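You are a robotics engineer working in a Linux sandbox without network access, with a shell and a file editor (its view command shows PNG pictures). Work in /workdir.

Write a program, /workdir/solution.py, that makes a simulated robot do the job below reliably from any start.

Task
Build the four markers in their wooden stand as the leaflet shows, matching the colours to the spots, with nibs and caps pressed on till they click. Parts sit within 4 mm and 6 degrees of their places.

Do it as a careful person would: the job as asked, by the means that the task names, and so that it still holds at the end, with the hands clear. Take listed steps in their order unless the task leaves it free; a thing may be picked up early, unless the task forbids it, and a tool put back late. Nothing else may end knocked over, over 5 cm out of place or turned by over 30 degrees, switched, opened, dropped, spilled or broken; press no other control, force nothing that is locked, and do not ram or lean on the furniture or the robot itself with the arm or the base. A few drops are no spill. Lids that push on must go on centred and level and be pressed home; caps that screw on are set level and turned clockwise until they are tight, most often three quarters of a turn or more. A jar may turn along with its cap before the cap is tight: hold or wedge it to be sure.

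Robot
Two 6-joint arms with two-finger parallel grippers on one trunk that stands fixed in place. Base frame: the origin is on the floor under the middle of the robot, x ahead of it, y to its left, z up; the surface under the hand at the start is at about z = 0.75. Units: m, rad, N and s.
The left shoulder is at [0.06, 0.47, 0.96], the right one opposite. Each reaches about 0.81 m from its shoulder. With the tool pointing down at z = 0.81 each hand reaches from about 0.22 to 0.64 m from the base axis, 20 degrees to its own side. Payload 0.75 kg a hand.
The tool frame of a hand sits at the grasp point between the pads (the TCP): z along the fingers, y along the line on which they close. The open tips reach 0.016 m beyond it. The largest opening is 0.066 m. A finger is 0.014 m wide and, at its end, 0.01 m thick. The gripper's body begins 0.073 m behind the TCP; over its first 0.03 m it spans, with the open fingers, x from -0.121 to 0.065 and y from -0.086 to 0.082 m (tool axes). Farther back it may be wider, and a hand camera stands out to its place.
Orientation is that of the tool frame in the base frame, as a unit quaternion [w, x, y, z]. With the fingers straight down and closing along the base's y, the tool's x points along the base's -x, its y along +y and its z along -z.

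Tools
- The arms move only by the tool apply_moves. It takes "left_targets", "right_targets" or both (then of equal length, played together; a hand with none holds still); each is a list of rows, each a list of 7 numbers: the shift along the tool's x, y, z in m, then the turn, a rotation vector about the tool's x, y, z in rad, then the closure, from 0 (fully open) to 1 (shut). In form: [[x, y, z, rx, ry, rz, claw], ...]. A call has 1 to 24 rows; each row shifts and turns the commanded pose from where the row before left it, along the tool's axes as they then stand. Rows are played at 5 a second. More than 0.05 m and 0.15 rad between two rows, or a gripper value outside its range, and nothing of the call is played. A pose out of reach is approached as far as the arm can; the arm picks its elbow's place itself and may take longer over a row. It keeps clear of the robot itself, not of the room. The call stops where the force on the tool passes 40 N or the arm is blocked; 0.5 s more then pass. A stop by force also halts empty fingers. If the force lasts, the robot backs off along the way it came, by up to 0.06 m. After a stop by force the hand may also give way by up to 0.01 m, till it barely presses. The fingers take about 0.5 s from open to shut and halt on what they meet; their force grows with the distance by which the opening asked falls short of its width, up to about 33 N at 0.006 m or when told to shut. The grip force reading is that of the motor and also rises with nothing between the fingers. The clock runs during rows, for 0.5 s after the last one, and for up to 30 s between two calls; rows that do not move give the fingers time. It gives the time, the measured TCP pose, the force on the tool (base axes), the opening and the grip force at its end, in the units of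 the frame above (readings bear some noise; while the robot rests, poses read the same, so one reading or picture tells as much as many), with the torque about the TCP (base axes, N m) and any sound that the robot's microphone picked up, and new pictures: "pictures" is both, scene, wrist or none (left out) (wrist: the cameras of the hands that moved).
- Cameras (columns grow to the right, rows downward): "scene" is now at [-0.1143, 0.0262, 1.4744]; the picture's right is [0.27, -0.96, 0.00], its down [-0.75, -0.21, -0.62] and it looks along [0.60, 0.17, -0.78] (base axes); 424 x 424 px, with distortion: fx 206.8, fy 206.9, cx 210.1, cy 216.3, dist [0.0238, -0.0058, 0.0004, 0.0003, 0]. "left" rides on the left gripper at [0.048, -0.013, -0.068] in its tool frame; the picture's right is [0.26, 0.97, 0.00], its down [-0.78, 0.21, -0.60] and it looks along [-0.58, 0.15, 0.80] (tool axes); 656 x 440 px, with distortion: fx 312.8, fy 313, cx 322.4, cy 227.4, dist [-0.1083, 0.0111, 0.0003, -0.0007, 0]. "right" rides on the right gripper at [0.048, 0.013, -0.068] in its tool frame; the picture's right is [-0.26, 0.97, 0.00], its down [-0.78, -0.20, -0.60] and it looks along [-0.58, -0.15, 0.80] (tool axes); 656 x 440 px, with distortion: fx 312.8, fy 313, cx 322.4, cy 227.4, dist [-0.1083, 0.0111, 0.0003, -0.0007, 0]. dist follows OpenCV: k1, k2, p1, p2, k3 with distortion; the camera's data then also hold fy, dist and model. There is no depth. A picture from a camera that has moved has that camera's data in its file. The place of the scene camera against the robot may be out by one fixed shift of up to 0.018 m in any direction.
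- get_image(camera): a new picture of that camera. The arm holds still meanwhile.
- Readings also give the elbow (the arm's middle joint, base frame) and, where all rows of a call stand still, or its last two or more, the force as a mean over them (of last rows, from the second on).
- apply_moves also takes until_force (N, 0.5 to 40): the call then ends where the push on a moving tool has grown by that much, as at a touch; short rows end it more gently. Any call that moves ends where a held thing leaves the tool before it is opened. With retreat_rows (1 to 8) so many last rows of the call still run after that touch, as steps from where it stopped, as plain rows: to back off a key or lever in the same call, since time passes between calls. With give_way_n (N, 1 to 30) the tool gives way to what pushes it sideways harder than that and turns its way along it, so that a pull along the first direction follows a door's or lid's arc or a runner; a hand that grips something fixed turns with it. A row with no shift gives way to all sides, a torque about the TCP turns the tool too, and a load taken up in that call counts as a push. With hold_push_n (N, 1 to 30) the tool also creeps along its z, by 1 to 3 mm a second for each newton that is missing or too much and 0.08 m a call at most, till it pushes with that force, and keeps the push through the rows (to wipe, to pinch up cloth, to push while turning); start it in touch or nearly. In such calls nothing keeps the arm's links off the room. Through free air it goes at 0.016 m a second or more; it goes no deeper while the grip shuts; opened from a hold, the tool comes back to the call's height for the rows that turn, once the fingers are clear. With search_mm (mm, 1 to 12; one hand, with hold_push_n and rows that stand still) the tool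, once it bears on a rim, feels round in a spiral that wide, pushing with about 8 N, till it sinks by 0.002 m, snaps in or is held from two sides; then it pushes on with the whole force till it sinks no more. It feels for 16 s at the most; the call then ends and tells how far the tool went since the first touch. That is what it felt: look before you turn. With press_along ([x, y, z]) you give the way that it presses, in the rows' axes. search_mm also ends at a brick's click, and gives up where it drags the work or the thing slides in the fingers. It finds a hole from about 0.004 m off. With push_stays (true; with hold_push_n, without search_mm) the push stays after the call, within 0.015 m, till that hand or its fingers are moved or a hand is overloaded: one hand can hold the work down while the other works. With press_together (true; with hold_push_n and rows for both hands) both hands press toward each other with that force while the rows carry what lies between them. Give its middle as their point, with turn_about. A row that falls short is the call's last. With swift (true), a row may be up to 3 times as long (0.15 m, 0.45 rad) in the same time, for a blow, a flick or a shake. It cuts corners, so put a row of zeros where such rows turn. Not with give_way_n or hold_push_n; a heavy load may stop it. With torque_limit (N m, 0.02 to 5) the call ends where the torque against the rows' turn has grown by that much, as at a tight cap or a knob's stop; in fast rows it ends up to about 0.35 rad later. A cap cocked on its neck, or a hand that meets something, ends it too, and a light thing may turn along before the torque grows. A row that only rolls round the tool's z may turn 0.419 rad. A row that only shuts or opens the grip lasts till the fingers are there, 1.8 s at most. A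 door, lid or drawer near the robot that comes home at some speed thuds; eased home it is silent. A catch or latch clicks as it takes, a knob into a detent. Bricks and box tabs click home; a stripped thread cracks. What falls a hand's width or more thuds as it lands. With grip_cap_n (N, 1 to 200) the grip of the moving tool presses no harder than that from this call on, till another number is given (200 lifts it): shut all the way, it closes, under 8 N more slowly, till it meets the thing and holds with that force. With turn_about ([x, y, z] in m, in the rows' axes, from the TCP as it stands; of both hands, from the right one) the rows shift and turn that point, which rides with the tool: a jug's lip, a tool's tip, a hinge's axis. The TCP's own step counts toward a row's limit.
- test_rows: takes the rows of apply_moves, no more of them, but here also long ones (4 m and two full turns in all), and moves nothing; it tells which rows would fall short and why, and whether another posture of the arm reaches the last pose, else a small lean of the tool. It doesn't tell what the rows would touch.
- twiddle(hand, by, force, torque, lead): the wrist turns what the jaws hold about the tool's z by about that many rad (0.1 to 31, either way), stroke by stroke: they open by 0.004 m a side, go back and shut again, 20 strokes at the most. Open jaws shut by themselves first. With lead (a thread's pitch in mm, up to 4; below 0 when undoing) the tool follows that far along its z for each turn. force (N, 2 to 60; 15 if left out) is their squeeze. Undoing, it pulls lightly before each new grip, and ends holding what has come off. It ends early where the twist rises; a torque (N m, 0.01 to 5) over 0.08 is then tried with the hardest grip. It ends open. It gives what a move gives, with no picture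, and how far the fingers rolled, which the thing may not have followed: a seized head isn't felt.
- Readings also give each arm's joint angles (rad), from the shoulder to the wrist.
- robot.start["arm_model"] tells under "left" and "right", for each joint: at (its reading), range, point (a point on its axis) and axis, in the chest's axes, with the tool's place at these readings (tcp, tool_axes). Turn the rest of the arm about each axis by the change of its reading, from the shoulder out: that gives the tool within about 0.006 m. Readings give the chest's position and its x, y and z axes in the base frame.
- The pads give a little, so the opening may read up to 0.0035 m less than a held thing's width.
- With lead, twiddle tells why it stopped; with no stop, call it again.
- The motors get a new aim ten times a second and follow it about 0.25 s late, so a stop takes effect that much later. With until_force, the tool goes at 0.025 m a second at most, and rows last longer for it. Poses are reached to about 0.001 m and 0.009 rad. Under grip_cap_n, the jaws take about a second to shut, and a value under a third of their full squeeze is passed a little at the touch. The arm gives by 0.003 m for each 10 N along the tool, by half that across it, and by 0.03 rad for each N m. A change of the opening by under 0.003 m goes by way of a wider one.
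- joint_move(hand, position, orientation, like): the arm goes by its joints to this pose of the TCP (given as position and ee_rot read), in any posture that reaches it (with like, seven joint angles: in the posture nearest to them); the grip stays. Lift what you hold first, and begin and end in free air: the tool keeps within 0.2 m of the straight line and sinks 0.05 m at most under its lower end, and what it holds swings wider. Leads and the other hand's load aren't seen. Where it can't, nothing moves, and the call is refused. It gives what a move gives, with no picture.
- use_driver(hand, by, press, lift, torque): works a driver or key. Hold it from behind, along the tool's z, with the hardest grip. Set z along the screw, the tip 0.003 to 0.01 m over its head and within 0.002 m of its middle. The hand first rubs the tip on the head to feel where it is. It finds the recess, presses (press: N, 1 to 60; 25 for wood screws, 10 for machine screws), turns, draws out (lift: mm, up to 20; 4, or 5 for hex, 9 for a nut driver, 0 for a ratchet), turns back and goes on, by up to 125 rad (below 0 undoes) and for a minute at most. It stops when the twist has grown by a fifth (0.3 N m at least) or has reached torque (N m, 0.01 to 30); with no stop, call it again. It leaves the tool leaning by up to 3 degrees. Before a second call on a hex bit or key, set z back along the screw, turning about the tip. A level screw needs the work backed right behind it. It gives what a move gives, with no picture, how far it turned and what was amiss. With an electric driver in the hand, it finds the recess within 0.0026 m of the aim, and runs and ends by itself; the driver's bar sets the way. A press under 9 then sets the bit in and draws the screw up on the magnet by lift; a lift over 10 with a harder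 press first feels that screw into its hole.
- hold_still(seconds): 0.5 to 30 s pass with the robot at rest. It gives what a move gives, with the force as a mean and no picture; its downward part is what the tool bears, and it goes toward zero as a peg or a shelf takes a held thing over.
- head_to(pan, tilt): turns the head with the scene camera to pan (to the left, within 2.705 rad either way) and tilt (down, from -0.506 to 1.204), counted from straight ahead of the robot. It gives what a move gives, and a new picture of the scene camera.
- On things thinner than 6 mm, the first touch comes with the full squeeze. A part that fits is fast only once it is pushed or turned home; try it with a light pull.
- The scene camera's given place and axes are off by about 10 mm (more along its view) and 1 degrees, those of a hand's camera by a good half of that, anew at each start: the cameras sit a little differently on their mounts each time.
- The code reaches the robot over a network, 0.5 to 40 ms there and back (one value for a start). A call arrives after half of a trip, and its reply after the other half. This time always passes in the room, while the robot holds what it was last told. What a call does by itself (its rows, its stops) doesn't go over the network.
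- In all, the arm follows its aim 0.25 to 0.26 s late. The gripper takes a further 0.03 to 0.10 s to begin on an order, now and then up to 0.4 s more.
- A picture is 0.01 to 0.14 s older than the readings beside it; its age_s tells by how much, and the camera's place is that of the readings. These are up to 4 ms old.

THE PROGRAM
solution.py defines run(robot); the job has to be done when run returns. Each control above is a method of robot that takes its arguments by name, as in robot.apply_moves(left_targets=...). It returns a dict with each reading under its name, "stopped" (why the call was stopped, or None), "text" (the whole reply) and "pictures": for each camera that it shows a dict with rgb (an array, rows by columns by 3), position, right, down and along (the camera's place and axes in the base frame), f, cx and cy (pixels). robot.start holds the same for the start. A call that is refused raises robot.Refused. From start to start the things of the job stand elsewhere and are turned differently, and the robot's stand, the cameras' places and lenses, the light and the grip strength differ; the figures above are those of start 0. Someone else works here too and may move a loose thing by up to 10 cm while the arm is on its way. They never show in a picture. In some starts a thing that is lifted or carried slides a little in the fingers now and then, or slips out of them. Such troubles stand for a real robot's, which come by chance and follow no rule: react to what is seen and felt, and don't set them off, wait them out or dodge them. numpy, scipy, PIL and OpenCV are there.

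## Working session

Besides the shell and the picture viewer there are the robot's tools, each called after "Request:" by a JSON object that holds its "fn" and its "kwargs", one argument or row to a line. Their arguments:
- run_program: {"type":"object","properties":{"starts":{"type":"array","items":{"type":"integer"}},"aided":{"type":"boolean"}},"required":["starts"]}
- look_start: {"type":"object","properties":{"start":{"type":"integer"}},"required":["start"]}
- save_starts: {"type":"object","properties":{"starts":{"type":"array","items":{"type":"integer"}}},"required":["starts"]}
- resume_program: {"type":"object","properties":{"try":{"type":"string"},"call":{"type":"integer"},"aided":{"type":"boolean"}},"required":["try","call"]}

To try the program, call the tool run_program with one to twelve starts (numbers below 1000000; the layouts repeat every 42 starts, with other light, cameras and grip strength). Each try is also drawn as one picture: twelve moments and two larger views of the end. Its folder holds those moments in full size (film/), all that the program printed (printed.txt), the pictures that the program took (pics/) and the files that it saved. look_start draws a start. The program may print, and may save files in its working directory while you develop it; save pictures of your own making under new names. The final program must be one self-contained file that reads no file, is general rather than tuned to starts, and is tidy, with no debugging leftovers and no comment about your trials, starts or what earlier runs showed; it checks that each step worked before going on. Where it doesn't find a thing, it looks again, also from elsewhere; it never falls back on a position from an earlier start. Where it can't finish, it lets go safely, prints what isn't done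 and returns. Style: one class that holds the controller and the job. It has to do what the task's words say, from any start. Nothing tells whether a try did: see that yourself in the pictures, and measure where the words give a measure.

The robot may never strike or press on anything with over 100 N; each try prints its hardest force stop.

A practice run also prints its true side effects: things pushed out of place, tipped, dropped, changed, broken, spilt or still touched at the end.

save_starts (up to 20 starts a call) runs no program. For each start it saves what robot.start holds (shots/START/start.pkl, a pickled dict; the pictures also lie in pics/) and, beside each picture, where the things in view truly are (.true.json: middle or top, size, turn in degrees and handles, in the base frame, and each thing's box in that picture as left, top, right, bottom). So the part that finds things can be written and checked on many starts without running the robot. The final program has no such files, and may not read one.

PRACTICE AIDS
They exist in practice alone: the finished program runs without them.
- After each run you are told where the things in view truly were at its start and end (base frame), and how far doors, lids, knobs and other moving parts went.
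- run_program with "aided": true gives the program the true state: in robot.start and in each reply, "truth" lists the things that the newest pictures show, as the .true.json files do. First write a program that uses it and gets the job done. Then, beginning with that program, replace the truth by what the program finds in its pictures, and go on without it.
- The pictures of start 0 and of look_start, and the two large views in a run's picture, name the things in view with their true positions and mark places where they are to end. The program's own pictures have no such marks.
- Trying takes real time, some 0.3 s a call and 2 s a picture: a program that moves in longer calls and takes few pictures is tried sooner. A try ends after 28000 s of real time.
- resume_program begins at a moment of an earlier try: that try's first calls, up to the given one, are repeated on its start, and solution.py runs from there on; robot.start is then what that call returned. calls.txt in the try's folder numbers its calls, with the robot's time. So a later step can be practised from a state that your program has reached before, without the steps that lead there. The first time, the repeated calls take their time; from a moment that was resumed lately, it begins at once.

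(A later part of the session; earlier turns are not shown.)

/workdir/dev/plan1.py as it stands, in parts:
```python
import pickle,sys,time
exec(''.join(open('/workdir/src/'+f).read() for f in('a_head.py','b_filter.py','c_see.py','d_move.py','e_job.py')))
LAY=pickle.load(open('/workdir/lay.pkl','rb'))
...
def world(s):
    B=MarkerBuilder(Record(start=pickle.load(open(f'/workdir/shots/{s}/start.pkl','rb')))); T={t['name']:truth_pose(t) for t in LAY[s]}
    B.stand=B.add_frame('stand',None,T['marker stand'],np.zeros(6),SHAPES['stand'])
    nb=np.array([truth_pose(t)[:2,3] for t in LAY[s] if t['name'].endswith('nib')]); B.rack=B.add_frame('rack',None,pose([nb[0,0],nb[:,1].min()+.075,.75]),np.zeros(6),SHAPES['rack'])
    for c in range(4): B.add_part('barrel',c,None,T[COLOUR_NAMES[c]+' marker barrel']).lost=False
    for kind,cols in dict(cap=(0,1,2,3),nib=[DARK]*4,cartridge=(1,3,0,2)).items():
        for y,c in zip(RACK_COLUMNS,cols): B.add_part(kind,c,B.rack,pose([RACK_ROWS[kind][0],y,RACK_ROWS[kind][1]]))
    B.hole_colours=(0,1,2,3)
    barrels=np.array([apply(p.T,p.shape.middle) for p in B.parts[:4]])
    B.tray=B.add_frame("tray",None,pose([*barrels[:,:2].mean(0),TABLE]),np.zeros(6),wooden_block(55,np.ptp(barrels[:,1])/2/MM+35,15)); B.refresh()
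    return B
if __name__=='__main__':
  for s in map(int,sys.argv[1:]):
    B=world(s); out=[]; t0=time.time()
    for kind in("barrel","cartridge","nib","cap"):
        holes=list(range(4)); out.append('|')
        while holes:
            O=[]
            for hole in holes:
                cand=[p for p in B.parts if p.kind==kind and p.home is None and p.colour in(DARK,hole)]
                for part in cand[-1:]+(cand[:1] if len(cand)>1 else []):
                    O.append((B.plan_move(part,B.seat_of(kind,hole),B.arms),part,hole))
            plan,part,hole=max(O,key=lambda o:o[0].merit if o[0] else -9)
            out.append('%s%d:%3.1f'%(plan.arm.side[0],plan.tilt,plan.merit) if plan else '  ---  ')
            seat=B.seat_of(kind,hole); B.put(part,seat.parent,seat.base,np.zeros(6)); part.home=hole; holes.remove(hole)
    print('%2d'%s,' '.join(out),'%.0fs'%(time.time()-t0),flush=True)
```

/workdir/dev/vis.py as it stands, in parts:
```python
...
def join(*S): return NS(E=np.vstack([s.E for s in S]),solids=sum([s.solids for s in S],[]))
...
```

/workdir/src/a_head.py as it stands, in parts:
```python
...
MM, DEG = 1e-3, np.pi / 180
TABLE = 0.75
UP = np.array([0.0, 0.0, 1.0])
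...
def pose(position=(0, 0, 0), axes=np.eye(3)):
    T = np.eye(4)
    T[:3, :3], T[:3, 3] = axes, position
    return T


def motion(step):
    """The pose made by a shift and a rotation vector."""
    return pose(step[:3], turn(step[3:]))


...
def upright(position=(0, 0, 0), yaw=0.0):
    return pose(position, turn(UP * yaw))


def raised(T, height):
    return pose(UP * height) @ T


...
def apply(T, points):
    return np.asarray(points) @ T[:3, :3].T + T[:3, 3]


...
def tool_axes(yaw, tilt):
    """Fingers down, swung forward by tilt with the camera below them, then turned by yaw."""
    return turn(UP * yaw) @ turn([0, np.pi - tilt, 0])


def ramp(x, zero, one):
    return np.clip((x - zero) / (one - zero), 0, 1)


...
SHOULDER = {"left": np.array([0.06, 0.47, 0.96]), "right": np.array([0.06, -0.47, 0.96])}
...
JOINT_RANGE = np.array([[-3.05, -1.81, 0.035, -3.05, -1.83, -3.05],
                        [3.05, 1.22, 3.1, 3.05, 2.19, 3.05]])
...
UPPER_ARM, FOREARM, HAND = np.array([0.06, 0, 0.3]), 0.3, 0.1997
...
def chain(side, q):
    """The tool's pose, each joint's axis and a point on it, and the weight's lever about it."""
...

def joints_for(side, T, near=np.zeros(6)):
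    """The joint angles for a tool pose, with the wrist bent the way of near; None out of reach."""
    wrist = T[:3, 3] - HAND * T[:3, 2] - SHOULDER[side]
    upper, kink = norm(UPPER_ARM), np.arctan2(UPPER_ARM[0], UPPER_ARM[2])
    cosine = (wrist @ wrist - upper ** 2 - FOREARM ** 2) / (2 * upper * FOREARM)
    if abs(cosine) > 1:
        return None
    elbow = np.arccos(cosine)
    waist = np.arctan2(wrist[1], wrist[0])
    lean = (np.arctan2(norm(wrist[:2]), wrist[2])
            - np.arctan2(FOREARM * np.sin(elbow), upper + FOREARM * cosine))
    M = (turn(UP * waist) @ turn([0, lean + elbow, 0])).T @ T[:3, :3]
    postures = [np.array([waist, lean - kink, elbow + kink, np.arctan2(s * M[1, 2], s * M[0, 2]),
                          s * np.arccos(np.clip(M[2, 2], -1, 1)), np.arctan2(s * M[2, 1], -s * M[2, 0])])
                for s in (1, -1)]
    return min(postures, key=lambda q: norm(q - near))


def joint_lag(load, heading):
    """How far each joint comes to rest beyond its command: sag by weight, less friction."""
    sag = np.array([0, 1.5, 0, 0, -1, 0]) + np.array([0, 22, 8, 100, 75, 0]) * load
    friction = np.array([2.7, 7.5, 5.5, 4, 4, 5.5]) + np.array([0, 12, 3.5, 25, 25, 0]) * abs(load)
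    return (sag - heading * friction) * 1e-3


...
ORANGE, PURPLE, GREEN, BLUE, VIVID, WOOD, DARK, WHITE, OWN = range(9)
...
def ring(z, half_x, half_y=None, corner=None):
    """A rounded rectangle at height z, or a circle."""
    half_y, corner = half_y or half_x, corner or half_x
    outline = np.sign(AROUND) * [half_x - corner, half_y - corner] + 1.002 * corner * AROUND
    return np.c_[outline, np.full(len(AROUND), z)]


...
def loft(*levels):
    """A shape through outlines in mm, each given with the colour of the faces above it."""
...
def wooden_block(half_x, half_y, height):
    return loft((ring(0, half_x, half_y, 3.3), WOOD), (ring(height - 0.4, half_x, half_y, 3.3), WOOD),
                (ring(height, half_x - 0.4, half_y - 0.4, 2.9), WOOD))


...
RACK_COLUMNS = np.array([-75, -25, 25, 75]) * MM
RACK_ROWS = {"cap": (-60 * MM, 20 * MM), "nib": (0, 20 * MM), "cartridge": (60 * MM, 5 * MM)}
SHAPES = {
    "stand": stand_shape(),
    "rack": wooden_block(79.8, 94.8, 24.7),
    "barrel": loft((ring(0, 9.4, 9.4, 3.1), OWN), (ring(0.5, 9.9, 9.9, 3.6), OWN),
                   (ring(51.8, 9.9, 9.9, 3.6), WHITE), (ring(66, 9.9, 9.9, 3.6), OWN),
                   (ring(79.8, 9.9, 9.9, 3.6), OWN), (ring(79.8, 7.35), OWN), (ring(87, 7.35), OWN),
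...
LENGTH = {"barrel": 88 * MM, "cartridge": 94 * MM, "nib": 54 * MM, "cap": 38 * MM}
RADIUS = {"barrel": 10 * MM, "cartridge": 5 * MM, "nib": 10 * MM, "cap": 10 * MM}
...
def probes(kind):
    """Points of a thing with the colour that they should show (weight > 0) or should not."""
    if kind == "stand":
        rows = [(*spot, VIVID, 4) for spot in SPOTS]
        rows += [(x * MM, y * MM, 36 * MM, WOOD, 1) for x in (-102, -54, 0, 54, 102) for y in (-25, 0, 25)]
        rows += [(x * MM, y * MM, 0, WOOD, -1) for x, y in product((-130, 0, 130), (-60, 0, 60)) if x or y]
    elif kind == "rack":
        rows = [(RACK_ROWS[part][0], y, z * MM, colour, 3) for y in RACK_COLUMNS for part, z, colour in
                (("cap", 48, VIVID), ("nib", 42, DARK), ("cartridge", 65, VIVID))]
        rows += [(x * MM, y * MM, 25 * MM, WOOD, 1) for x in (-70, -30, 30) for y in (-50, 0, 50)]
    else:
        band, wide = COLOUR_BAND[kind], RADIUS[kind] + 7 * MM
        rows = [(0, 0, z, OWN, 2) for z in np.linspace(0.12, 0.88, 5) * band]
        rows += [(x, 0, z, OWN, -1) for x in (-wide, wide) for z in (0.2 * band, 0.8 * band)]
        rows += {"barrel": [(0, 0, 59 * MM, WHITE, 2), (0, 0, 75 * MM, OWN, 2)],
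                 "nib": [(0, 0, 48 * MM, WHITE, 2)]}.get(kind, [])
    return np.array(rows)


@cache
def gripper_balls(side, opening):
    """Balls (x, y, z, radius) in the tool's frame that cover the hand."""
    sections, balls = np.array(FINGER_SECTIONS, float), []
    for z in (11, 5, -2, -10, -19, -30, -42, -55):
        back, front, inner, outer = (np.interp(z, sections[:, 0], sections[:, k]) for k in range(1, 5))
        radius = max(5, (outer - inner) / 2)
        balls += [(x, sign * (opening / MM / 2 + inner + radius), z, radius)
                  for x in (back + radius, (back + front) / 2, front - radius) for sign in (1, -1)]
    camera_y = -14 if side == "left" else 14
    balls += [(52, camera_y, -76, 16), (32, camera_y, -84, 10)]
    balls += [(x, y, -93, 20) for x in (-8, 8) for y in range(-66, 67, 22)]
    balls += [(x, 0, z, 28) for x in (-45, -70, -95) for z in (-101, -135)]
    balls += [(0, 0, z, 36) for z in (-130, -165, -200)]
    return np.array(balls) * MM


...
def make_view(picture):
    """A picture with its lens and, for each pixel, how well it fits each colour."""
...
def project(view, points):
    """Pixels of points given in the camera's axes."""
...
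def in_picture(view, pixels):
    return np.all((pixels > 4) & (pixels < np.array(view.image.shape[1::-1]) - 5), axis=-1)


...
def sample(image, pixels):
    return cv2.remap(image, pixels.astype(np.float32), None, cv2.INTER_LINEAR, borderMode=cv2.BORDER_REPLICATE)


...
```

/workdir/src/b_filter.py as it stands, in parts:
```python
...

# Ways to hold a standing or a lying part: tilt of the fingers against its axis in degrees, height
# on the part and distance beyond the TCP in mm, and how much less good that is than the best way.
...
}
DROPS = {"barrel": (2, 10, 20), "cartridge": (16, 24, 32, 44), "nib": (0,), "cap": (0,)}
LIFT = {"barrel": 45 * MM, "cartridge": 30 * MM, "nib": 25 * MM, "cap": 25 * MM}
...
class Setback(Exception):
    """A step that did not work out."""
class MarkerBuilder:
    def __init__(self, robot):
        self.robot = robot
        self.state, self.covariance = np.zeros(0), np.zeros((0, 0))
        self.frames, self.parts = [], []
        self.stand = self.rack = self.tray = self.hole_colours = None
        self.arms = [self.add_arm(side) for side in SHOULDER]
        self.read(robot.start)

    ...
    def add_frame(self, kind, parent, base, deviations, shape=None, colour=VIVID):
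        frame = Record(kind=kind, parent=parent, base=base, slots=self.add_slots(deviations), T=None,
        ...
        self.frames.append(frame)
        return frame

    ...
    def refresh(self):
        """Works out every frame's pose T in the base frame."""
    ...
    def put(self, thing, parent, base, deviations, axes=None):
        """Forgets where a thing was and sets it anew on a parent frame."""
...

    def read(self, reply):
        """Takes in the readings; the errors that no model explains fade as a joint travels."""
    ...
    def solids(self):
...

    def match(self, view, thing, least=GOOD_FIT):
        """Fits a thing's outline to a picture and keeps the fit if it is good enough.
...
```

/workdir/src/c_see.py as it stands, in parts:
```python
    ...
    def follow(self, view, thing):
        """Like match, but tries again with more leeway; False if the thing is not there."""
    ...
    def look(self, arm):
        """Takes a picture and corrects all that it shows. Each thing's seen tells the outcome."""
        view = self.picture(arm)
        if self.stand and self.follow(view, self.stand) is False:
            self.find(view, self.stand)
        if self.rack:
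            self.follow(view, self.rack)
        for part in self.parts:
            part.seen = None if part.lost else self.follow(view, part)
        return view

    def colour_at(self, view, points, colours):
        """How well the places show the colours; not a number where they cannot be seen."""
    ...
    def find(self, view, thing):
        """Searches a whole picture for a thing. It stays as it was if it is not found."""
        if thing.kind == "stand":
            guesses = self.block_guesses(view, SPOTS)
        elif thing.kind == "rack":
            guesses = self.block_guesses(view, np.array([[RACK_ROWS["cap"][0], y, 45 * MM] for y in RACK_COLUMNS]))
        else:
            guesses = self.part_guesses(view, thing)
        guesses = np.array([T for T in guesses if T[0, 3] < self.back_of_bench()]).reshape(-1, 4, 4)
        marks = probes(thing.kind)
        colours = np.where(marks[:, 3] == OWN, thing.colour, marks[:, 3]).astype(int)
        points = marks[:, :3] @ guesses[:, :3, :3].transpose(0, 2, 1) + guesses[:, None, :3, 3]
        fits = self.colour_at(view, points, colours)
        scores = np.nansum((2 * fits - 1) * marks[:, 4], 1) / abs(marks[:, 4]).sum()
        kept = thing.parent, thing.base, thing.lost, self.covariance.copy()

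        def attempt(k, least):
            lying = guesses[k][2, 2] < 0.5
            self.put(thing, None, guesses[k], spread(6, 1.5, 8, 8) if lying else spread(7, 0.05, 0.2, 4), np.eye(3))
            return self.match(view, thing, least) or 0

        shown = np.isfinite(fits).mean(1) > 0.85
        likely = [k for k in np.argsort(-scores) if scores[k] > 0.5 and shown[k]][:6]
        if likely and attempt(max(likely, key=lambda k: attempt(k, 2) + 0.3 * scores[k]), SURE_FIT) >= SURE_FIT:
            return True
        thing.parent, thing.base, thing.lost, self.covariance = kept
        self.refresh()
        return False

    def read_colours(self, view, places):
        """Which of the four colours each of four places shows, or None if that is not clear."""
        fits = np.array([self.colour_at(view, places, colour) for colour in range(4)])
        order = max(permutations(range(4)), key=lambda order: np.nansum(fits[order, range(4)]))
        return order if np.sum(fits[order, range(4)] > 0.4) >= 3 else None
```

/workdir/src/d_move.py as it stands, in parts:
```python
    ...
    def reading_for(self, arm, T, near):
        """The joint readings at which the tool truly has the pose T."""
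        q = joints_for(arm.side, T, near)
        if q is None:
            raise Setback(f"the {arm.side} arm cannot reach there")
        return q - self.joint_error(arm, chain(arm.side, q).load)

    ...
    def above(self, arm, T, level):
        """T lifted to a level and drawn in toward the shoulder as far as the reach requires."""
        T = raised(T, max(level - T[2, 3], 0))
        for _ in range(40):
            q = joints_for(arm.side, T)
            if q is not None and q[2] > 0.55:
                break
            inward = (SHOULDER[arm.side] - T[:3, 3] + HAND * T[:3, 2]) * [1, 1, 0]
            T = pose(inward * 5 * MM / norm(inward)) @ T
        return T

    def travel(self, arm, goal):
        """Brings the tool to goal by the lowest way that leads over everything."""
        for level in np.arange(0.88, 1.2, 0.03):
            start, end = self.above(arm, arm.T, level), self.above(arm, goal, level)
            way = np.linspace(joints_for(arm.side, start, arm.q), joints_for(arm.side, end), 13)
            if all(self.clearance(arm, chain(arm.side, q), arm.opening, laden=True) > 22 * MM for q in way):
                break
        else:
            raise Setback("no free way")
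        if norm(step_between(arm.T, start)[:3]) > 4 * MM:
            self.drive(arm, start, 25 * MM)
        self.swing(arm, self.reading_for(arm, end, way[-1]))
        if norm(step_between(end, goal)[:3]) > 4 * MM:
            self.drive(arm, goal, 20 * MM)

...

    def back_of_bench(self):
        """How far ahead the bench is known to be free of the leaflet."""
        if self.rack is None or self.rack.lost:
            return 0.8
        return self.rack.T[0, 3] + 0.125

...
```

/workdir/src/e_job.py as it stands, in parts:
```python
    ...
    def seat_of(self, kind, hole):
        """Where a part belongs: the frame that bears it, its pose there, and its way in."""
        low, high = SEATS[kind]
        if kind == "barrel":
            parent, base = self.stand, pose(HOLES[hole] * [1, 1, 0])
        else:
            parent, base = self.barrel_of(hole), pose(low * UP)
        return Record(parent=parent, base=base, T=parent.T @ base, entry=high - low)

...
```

View /tmp/m.png

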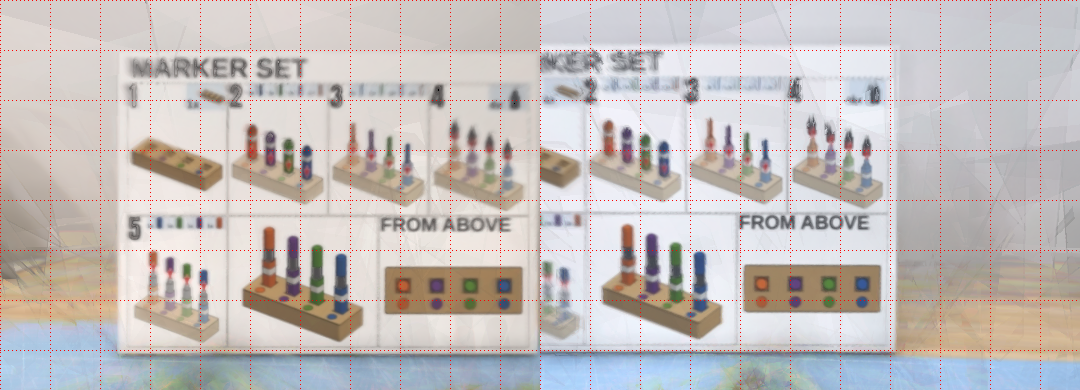

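```bash
cd /workdir/src && python - <<'E'
s=open('a_head.py').read()
a=s.index("def joints_for("); b=s.index("def joint_lag(")
s=s[:a]+'''def joints_for(side, T, near=np.zeros(6)):
    """The joint angles for tool poses, in the wrist posture closest to near; NaN out of reach."""
    x, y, z = np.moveaxis(T[..., :3, 3] - HAND * T[..., :3, 2] - SHOULDER[side], -1, 0)
    upper, kink = norm(UPPER_ARM), np.arctan2(UPPER_ARM[0], UPPER_ARM[2])
    cosine = (x * x + y * y + z * z - upper ** 2 - FOREARM ** 2) / (2 * upper * FOREARM)
    elbow, waist = np.arccos(np.where(abs(cosine) < 1, cosine, np.nan)), np.arctan2(y, x)
    lean = np.arctan2(np.hypot(x, y), z) - np.arctan2(FOREARM * np.sin(elbow), upper + FOREARM * cosine)
    sin, cos, sin0, cos0 = np.sin(lean + elbow), np.cos(lean + elbow), np.sin(waist), np.cos(waist)
    forearm = np.stack([cos * cos0, cos * sin0, -sin, -sin0, cos0, 0 * sin, sin * cos0, sin * sin0, cos], -1)
    M = np.moveaxis(forearm.reshape(*T.shape[:-2], 3, 3) @ T[..., :3, :3], (-2, -1), (0, 1))
    one, other = (np.stack([waist, lean - kink, elbow + kink, np.arctan2(s * M[1, 2], s * M[0, 2]),
                            s * np.arccos(np.clip(M[2, 2], -1, 1)), np.arctan2(s * M[2, 1], -s * M[2, 0])], -1)
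                  for s in (1, -1))
    return np.where((norm(one - near, axis=-1) <= norm(other - near, axis=-1))[..., None], one, other)


'''+s[b:]
s=s.replace('''    balls += [(x, 0, z, 28) for x in (-45, -70, -95) for z in (-101, -135)]
''','''    balls += [(x, y, -116, 19) for x in (-104, -86) for y in (-8, 8)] + [(-55, 0, -118, 18)]
''')
s=s.replace('''    "rack": wooden_block(79.8, 94.8, 24.7),
''','''    "rack": wooden_block(79.8, 94.8, 24.7),
    "leaflet": loft((ring(0, 2, 213, 1), WHITE), (ring(312, 2, 213, 1), WHITE)),
''')
s=s.replace('''    elif kind == "rack":
        rows = [(RACK''','''    elif kind == "leaflet":
        rows = [(0, y * MM, z * MM, WHITE, 1) for y in range(-200, 201, 40) for z in (14, 24)]
        rows += [(0, y * MM, z * MM, WHITE, -1) for y in range(-200, 201, 40) for z in (-4, -14)]
        rows += [(0, sign * y * MM, z * MM, WHITE, weight) for sign in (-1, 1) for z in (20, 60)
                 for y, weight in ((180, 1), (205, 1), (222, -1), (245, -1))]
    elif kind == "rack":
        rows = [(RACK''')
s=s.replace('''    return np.asarray(points) @ T[:3, :3].T + T[:3, 3]
''','''    """Points in the base of one pose, or of each of a stack of poses."""
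    moved = np.asarray(points) @ np.swapaxes(T[..., :3, :3], -1, -2)
    return moved + (T[:3, 3] if T.ndim == 2 else T[..., None, :3, 3])
''')
open('a_head.py','w').write(s)

s=open('b_filter.py').read()
a=s.index("# Ways to hold"); b=s.index("DROPS =")
s=s[:a]+'''# Ways to hold a part: tilt of the fingers against its axis in degrees, then height on the part and
# distance beyond the TCP in mm.
GRIPS = {
    "barrel": [*product((60, 70, 80, 90), (46, 58, 69), [8]), *product((20, 35, 50), [69], [2])],
    "cartridge": [*product((15, 25, 35, 45, 55), (70, 84), [2]), *product((60, 75, 90), [66], [13])],
    "nib": [*product((15, 25, 35, 45, 55), [23], [2]), *product((60, 75), [17], [8])],
    "cap": [*product((15, 25, 35, 45, 55), [25], [2]), *product((60, 75), [22], [8])],
}
'''+s[b:]
s=s.replace('"barrel": (2, 10, 20), "cartridge": (16, 24, 32, 44)','"barrel": (2, 12, 22), "cartridge": (18, 28, 42)')
s=s.replace("self.stand = self.rack = self.tray = self.hole_colours = None","self.stand = self.rack = self.tray = self.leaflet = self.hole_colours = None")
open('b_filter.py','w').write(s)

s=open('c_see.py').read()
s=s.replace("guesses = np.array([T for T in guesses if T[0, 3] < self.back_of_bench()]).reshape(-1, 4, 4)","guesses = np.array([T for T in guesses if self.before_leaflet(T[:3, 3])]).reshape(-1, 4, 4)")
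s=s.replace("points = marks[:, :3] @ guesses[:, :3, :3].transpose(0, 2, 1) + guesses[:, None, :3, 3]\n        fits = self.colour_at(view, points, colours)","fits = self.colour_at(view, apply(guesses, marks[:, :3]), colours)")
s=s.replace('''    def read_colours(''','''    def before_leaflet(self, point):
        return point[0] < 0.8 if self.leaflet is None else apply(inv(self.leaflet.T), point)[0] < 0

    def find_leaflet(self, views):
        """The leaflet leans behind the kit: a white board whose foot borders on mat or wood."""
        marks, best = probes("leaflet"), np.array([self.rack.T[0, 3] + 0.15, self.stand.T[1, 3], 0])
        for view in views:
            hsv = cv2.cvtColor(view.image, cv2.COLOR_RGB2HSV)
            view.paper = (1 - 2 * ramp(hsv[..., 1], 0.08, 0.16)) * (hsv[..., 2] > 0.35)
        for step, counts in (([12 * MM, 30 * MM, 3 * DEG], (9, 7, 4)), ([3 * MM, 8 * MM, 0.8 * DEG], (4, 4, 4))):
            places = best + np.array(list(product(*(range(-n, n + 1) for n in counts)))) * step
            poses = np.array([upright([x, y, TABLE], yaw) for x, y, yaw in places]) @ motion([0, 0, 0, 0, 0.53, 0])
            points, score = apply(poses, marks[:, :3]), 0
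            for view in views:
                pixels = project(view, apply(inv(view.eye), points))
                score += (sample(view.paper, pixels) * in_picture(view, pixels)) @ marks[:, 4]
            best = places[np.argmax(score)]
        self.leaflet = self.add_frame("leaflet", None, poses[np.argmax(score)], np.zeros(6), SHAPES["leaflet"])
        self.refresh()

    def read_colours(''')
s=s.replace('''            part.seen = None if part.lost else self.follow(view, part)
''','''            part.seen = None if part.lost else self.follow(view, part)
        view.eye = arm.camera.T
''')
open('c_see.py','w').write(s)

s=open('d_move.py').read()
s=s.replace("        if q is None:\n            raise Setback(f","        if np.isnan(q).any():\n            raise Setback(f")
s=s.replace('''            q = joints_for(arm.side, T)
            if q is not None and q[2] > 0.55:''','''            if joints_for(arm.side, T)[2] > 0.5:''')
s=s.replace("if all(self.clearance(arm, chain(arm.side, q), arm.opening, laden=True) > 22 * MM for q in way):","poses = np.array([chain(arm.side, q).T for q in way])\n            if self.clearance(self.hand_balls(arm), poses).min() > 22 * MM:")
a=s.index("    def back_of_bench(")
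s=s[:a]+'''    def hand_balls(self, arm):
        balls = gripper_balls(arm.side, round(arm.opening, 3))
        if arm.held:
            part = part_balls(arm.held.kind)
            balls = np.vstack([balls, np.c_[apply(arm.held.base, part[:, :3]), part[:, 3]]])
        return balls

    def clearance(self, balls, poses, ignore=None):
        """For each pose, the least gap between the balls and the things on the bench.

        Fingertips have to come close to whatever a part rests on, so those count as 3 mm lower.
        """
        centres, radii = apply(poses, balls[:, :3]), balls[:, 3]
        gaps = centres[..., 2] - TABLE + 3 * MM
        for thing in self.solids():
            if thing.parent in self.arms or thing is ignore:
                continue
            offsets = centres - apply(thing.T, thing.shape.middle)
            close = np.einsum("...i,...i", offsets, offsets) < (thing.shape.radius + radii + 25 * MM) ** 2
            local = apply(inv(thing.T), centres[close])
            gap = np.min([(local @ walls[:, :3].T - walls[:, 3]).max(1) for walls in thing.shape.solids], 0)
            gaps[close] = np.minimum(gaps[close], gap + 3 * MM * (thing.kind in ("rack", "tray")))
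        return (gaps - radii).min(-1)

    def merit(self, arm, poses, opening, lift, ignore):
        """How well the arm can work at each pose and up to lift above it: 1 at best."""
        low = joints_for(arm.side, poses)
        Q = np.stack([low, joints_for(arm.side, raised(poses, lift), low)])
        wrist = norm((poses[..., :3, 3] - HAND * poses[..., :3, 2] - SHOULDER[arm.side])[..., :2], axis=-1)
        elbow, bend = Q[..., 2].min(0), np.min(Q[..., 4] * np.sign(low[..., 4]), 0)
        room = np.minimum(Q - JOINT_RANGE[0], JOINT_RANGE[1] - Q).min((0, -1))
        margin = np.min([(elbow - 0.45) / 0.3, (bend - 0.12) / 0.25, room / 0.15 - 0.5, (wrist - 0.14) / 0.05], 0)
        fit = margin > 0
        gap = self.clearance(gripper_balls(arm.side, round(opening, 3)), poses[fit], ignore)
        margin[fit] = np.minimum(margin[fit], (gap - 2 * MM) / (6 * MM))
        comfort = np.minimum(margin, 1) - 0.08 * abs(low[..., 3]) - 0.15 * ramp(elbow, 1.3, 0.5)
        return np.where(margin > 0, comfort, -np.inf)

    def best_turns(self, arm, part, poses, grip, opening, lift):
        """For a part at each pose, the merit and the angle of the best turn of a grip about its axis."""
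        spins = np.arange(0, 360, 90 if part.kind == "barrel" else 15) * DEG
        from_above = np.arctan2(-poses[:, 2, 1], -poses[:, 2, 0])
        if part.kind == "barrel":
            from_above = np.round(from_above / (90 * DEG)) * 90 * DEG
        spins = np.where(poses[:, 2, 2, None] > 0.5, spins, from_above[:, None])
        turns = np.tile(np.eye(4), (*spins.shape, 1, 1))
        turns[..., :3, :3] = Rotation.from_rotvec(spins.reshape(-1, 1) * UP).as_matrix().reshape(*spins.shape, 3, 3)
        merits = self.merit(arm, poses[:, None] @ turns @ grip, opening, lift, part)
        return merits.max(1), spins[range(len(poses)), merits.argmax(1)]

    def plan_moves(self, part, sources, seats):
        """The best way to take a part from each source pose to each seat; one of the two is single."""
        width, count = 2 * RADIUS[part.kind], max(len(sources), len(seats))
        plans = [Record(merit=-np.inf)] * count
        targets, entry = np.array([seat.T for seat in seats]), seats[0].entry
        for arm, (tilt, height, depth) in product(self.arms, GRIPS[part.kind]):
            grip = pose(height * MM * UP, tool_axes(0, tilt * DEG)) @ pose([-2 * MM, 0, -depth * MM])
            cost = abs(tilt - 25) / 90 if entry else 0
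            takings = [(opening, *self.best_turns(arm, part, sources, grip, opening, LIFT[part.kind]))
                       for opening in (width + 16 * MM, width + 10 * MM)]
            if max(merits.max() for _, merits, _ in takings) == -np.inf:
                continue
            settings = [(drop, *self.best_turns(arm, part, raised(targets, drop), grip, width + 8 * MM,
                                                entry + 12 * MM - drop)) for drop in seats[0].drops]
            for (opening, taking, spins), (drop, setting, turns) in product(takings, settings):
                merits = taking + setting - cost - 8 * drop + 30 * (opening - width - 16 * MM)
                for k in np.flatnonzero(merits > [plan.merit for plan in plans]):
                    i, j = k % len(sources), k % len(seats)
                    plans[k] = Record(merit=merits[k], arm=arm, opening=opening, seat=seats[j], drop=drop, tilt=tilt, height=height,
                                      grip=upright(yaw=spins[i]) @ grip, axes=(targets[j] @ upright(yaw=turns[j]) @ grip)[:3, :3])
        return plans

    def resting_places(self, part):
        """Groups of places where a part can wait for another grip or for the other hand."""
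        x = self.rack.T[0, 3] + np.arange(-0.08, 0.13, 0.03)
        spots = [np.array([*xy, TABLE]) for xy in product(x, np.arange(self.rack.T[1, 3], self.tray.T[1, 3] + 0.1, 0.03))]
        groups = {"lying": [upright(spot + RADIUS[part.kind] * UP, yaw * DEG) @ motion([0, 0, 0, np.pi / 2, 0, 0])
                            @ pose(-LENGTH[part.kind] / 2 * UP) for spot in spots for yaw in range(0, 360, 45)],
                  "standing": [upright(spot, yaw * DEG) for spot in spots for yaw in ((0, 30, 60) if part.kind == "barrel" else [0])]}
        out = {}
        for name, poses in groups.items():
            poses = np.array(poses)
            free = self.clearance(part_balls(part.kind), raised(poses, 20 * MM), part) > 15 * MM
            free &= self.clearance(part_balls(part.kind) - [0, 0, 0, 0], raised(poses, 5 * MM), part) > 7 * MM
            out[name] = [Record(parent=None, base=T, T=T, entry=0, drops=[MM]) for T in poses[free]]
        if part.kind in RACK_ROWS:
            x, z = RACK_ROWS[part.kind]
            bases = [pose([x, y, z]) for y in RACK_COLUMNS]
            out["rack"] = [Record(parent=self.rack, base=base, T=self.rack.T @ base, entry=24.7 * MM - z, drops=[MM]) for base in bases
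                           if not any(norm((other.T - self.rack.T @ base)[:3, 3]) < 0.02 for other in self.parts if not other.lost)]
        return out

'''
open('d_move.py','w').write(s)
s=open('a_head.py').read()
s=s.replace('''@cache
def gripper_balls''','''def part_balls(kind):
    radius = RADIUS[kind]
    return np.array([(0, 0, z, radius) for z in np.linspace(radius, LENGTH[kind] - radius, 7)])


@cache
def gripper_balls''')
open('a_head.py','w').write(s)
s=open('e_job.py').read()
s=s.replace("return Record(parent=parent, base=base, T=parent.T @ base, entry=high - low)","return Record(parent=parent, base=base, T=parent.T @ base, entry=high - low, drops=np.array(DROPS[kind]) * MM)")
open('e_job.py','w').write(s)
E
cd ../dev; python - <<'E'
s=open('plan1.py').read()
s=s[:s.index("if __name__")].replace("    return B\n","""    st=B.robot.start; arm=B.arms[0]; v=make_view(st['pictures']['left']); v.camera=arm.camera; [B.match(v,f) for f in arm.fingers]
    for rep in range(2): [B.match(v,f) for f in [B.stand,B.rack]+B.parts[:4]]
    v.eye=arm.camera.T; sv=make_view(st['pictures']['scene']); p=st['pictures']['scene']; sv.eye=pose(p['position'],np.c_[p['right'],p['down'],p['along']])
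    B.find_leaflet([v,v,v,sv]); B.v=v
    return B
""")
s+='''
if __name__=='__main__':
  for s in map(int,sys.argv[1:]):
    B=world(s); out=['lf%.0f'%((B.leaflet.T[0,3]-B.rack.T[0,3])*1000)]; t0=time.time()
    f=lambda p:'%s%d'%(p.arm.side[0],p.tilt)
    for kind in("barrel","cartridge","nib","cap"):
        holes=list(range(4)); out.append('|')
        while holes:
            O=[]
            for hole in holes:
                cand=[p for p in B.parts if p.kind==kind and p.home is None and p.colour in(DARK,hole)]
                O+=[(p,part,hole) for p,part in zip(B.plan_moves(cand[0],np.array([c.T for c in cand]),[B.seat_of(kind,hole)]) if len(cand)==1 else [B.plan_moves(c,c.T[None],[B.seat_of(kind,hole)])[0] for c in cand],cand)]
            ok=[o for o in O if o[0].merit>.4]
            plan,part,hole=max(ok,key=lambda o:norm((B.seat_of(kind,o[2]).T[:3,3]-SHOULDER['left'])[:2])) if ok and kind=='barrel' else max(O,key=lambda o:o[0].merit)
            seat=B.seat_of(kind,hole); t='%s:%.1f'%(f(plan),plan.merit) if plan.merit>-9 else '--'
            if plan.merit<.4:
                for name,S in B.resting_places(part).items():
                    if not S or (kind=='cartridge' and name=='standing') or (kind in('nib','cap') and name=='lying'): continue
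                    a=B.plan_moves(part,part.T[None],S); k=[i for i,p in enumerate(a) if p.merit>0]
                    if not k: t+='(%s-)'%name[0]; continue
                    b=B.plan_moves(part,np.array([S[i].T for i in k]),[seat]); p,q=max(zip([a[i] for i in k],b),key=lambda x:x[0].merit+x[1].merit)
                    t+='(%s %s>%s %.1f,%.1f)'%(name[0],f(p),f(q),p.merit,q.merit) if q.merit>-9 else '(%s--)'%name[0]
            if plan.merit<.4 or kind=='barrel': out.append(t)
            B.put(part,seat.parent,seat.base,np.zeros(6)); part.home=hole; holes.remove(hole)
    print('%2d'%s,' '.join(out),'%.0fs'%(time.time()-t0),flush=True)
'''
open('plan1.py','w').write(s)
E
export OMP_NUM_THREADS=1 OPENBLAS_NUM_THREADS=1; (timeout 500 python plan1.py $(seq 0 2 41) > /tmp/p0 2>&1 & timeout 500 python plan1.py $(seq 1 2 41) > /tmp/p1 2>&1; wait); sort -n /tmp/p0 /tmp/p1
```

```text
 0 lf150 | l70:0.6 l60:1.2 l60:1.1 l60:1.2 | | | 15s
 1 lf186 | l60:0.9 l60:1.1 l60:1.1 l60:1.1 | | | 23s
 2 lf180 | l60:1.1 l60:0.9 --(l-)(s-) l60:1.1 | | | 20s
 3 lf123 | l70:0.9 l70:0.5 l60:1.1 l70:1.0 | | | --(s r25>l25 1.9,1.9)(r r25>l25 2.0,1.9) 23s
 4 lf129 | l60:1.1 l60:0.7 l60:1.1 l60:1.1 | | | 19s
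 5 lf129 | l60:0.8 l60:1.2 l60:1.2 l70:1.0 | | | 23s
 6 lf174 | l60:0.8 l60:0.9 l70:0.7 l60:0.9 | --(l r60>l60 1.3,0.5)(r r25>l55 1.8,0.7) | --(s r25>l25 1.9,1.3)(r r25>l45 1.9,0.6) | --(s--)(r--) 26s
 7 lf171 | l60:1.1 l60:0.7 l60:1.1 l60:1.1 | | | 19s
 8 lf153 | l70:0.9 l70:0.8 l60:1.1 l70:0.9 | | | 22s
 9 lf180 | l60:0.5 l60:1.1 l60:1.2 l60:1.2 | | | 23s
10 lf162 | l60:1.1 l60:1.0 l60:1.1 l60:1.2 | | | 23s
11 lf183 | l60:1.1 l60:0.9 l60:1.1 l60:1.1 | | | 22s
12 lf183 | l60:1.0 l60:1.1 l60:1.0 l60:1.1 | | | 21s
13 lf165 | l60:1.0 l60:1.1 l60:0.3(l l90>l60 0.6,1.0)(s l80>l20 0.9,1.9) --(l l90>r60 1.2,0.5)(s l60>l20 1.6,1.9) | | | 35s
14 lf171 | l60:1.1 l60:1.1 l90:-0.6(l l90>l60 0.5,1.1)(s-) l60:1.0 | --(l r75>l60 1.5,0.5)(r r25>l35 1.9,1.6) | | 26s
15 lf117 | l60:0.9 l80:0.7 l60:1.0 l80:0.8 | | | 21s
16 lf183 | l60:1.1 l60:0.8 l60:1.2 l60:1.2 | | | 20s
17 lf144 | l70:0.5 l60:1.2 l90:-0.6(l l90>l60 0.5,1.1)(s-) --(l l60>r60 1.2,0.3)(s l60>l20 1.6,1.8) | | | 29s
18 lf138 | l60:0.9 l60:1.0 l60:1.1 l60:1.1 | | | 22s
19 lf114 | l70:0.9 l60:0.9 l80:0.9 l60:1.1 | | | 18s
20 lf150 | l70:0.7 l60:0.9 l60:1.0 l60:1.0 | | | 19s
21 lf153 | l60:0.9 l60:1.1 l60:0.9 l60:1.1 | | | 17s
22 lf186 | l60:1.2 l60:1.2 --(l-)(s-) l60:1.1 | | | 16s
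23 lf198 | l60:0.5 l70:1.0 l60:0.3(l l90>l60 0.7,1.0)(s l70>r20 0.9,1.9) l70:1.0 | | | 18s
24 lf156 | l60:0.9 l60:1.1 l90:-0.6(l l90>l60 0.5,1.0)(s-) l60:0.9 | | | 13s
25 lf165 | l60:1.1 l60:1.1 l60:1.1 l60:1.0 | | | 16s
26 lf165 | l70:0.7 l60:0.6 l70:0.9 l80:0.1(l l90>l60 1.2,1.0)(s l80>l20 1.5,1.9) | | | 15s
27 lf162 | l60:1.0 l60:0.6 --(l-)(s-) l60:1.0 | --(l r75>l60 1.5,0.5)(r r25>l45 2.0,1.4) | --(s r25>l25 1.9,1.4)(r r25>l35 2.0,1.1) | 17s
28 lf54 | l60:0.8 l90:0.3(l l90>l60 1.2,1.1)(s-) --(l l90>l60 1.2,1.0)(s-) --(l--)(s-) | | --(s--)(r--) | 18s
29 lf156 | l60:0.6 l60:1.1 l60:1.1 l60:1.2 | | | 13s
30 lf168 | l60:1.1 l60:1.0 l60:1.1 l60:1.1 | | | 13s
31 lf162 | l60:1.1 l60:0.7 l60:1.1 l60:1.1 | | | 18s
32 lf165 | l60:1.1 l70:1.0 l60:1.2 l60:1.2 | | l35:0.4(s r25>l25 1.9,1.4)(r r25>l25 1.9,1.3) | 14s
33 lf105 | l80:0.8 l90:0.6 l80:0.5 l90:0.7 | | | 15s
34 lf123 | l60:1.0 l60:1.1 l80:0.8 l60:1.1 | | | 18s
35 lf129 | l60:1.0 l70:0.9 --(l-)(s-) l60:1.0 | | | 15s
36 lf168 | l60:1.1 l60:1.1 l60:1.1 l60:1.1 | | | 17s
37 lf144 | l60:0.9 l60:0.4 l60:0.4(l l90>l60 0.8,1.0)(s l60>l20 1.0,1.9) l60:0.3(l l60>l60 1.2,0.3)(s l60>l20 1.6,1.8) | | | 23s
38 lf195 | l70:0.8 --(l-)(s-) l80:-0.5(l l90>l70 1.2,0.9)(s l80>l35 1.3,1.8) --(l l90>r60 1.2,0.1)(s l80>r35 1.5,1.7) | | | 12s
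39 lf189 | l60:0.6 l70:0.7 l60:0.9 l70:0.9 | --(l r60>l60 0.4,0.5)(r r25>l55 1.8,0.8) r60:-0.4(l r60>l60 0.4,0.5)(r r25>l55 1.9,0.8) --(l r75>l60 1.5,0.5)(r r25>l55 1.9,0.8) | --(s r25>l25 1.9,1.4)(r r25>l45 1.9,0.7) --(s r25>l25 1.9,1.4)(r r25>l45 1.9,0.7) | --(s r60>l25 1.9,2.0)(r r25>l25 2.0,1.8) 36s
40 lf51 | --(l-)(s-) --(l-)(s-) --(l l90>l60 1.2,1.0)(s-) --(l-)(s-) | | | 27s
41 lf156 | l60:1.1 l60:0.5 l60:1.1 l60:1.2 | | | 23s
```

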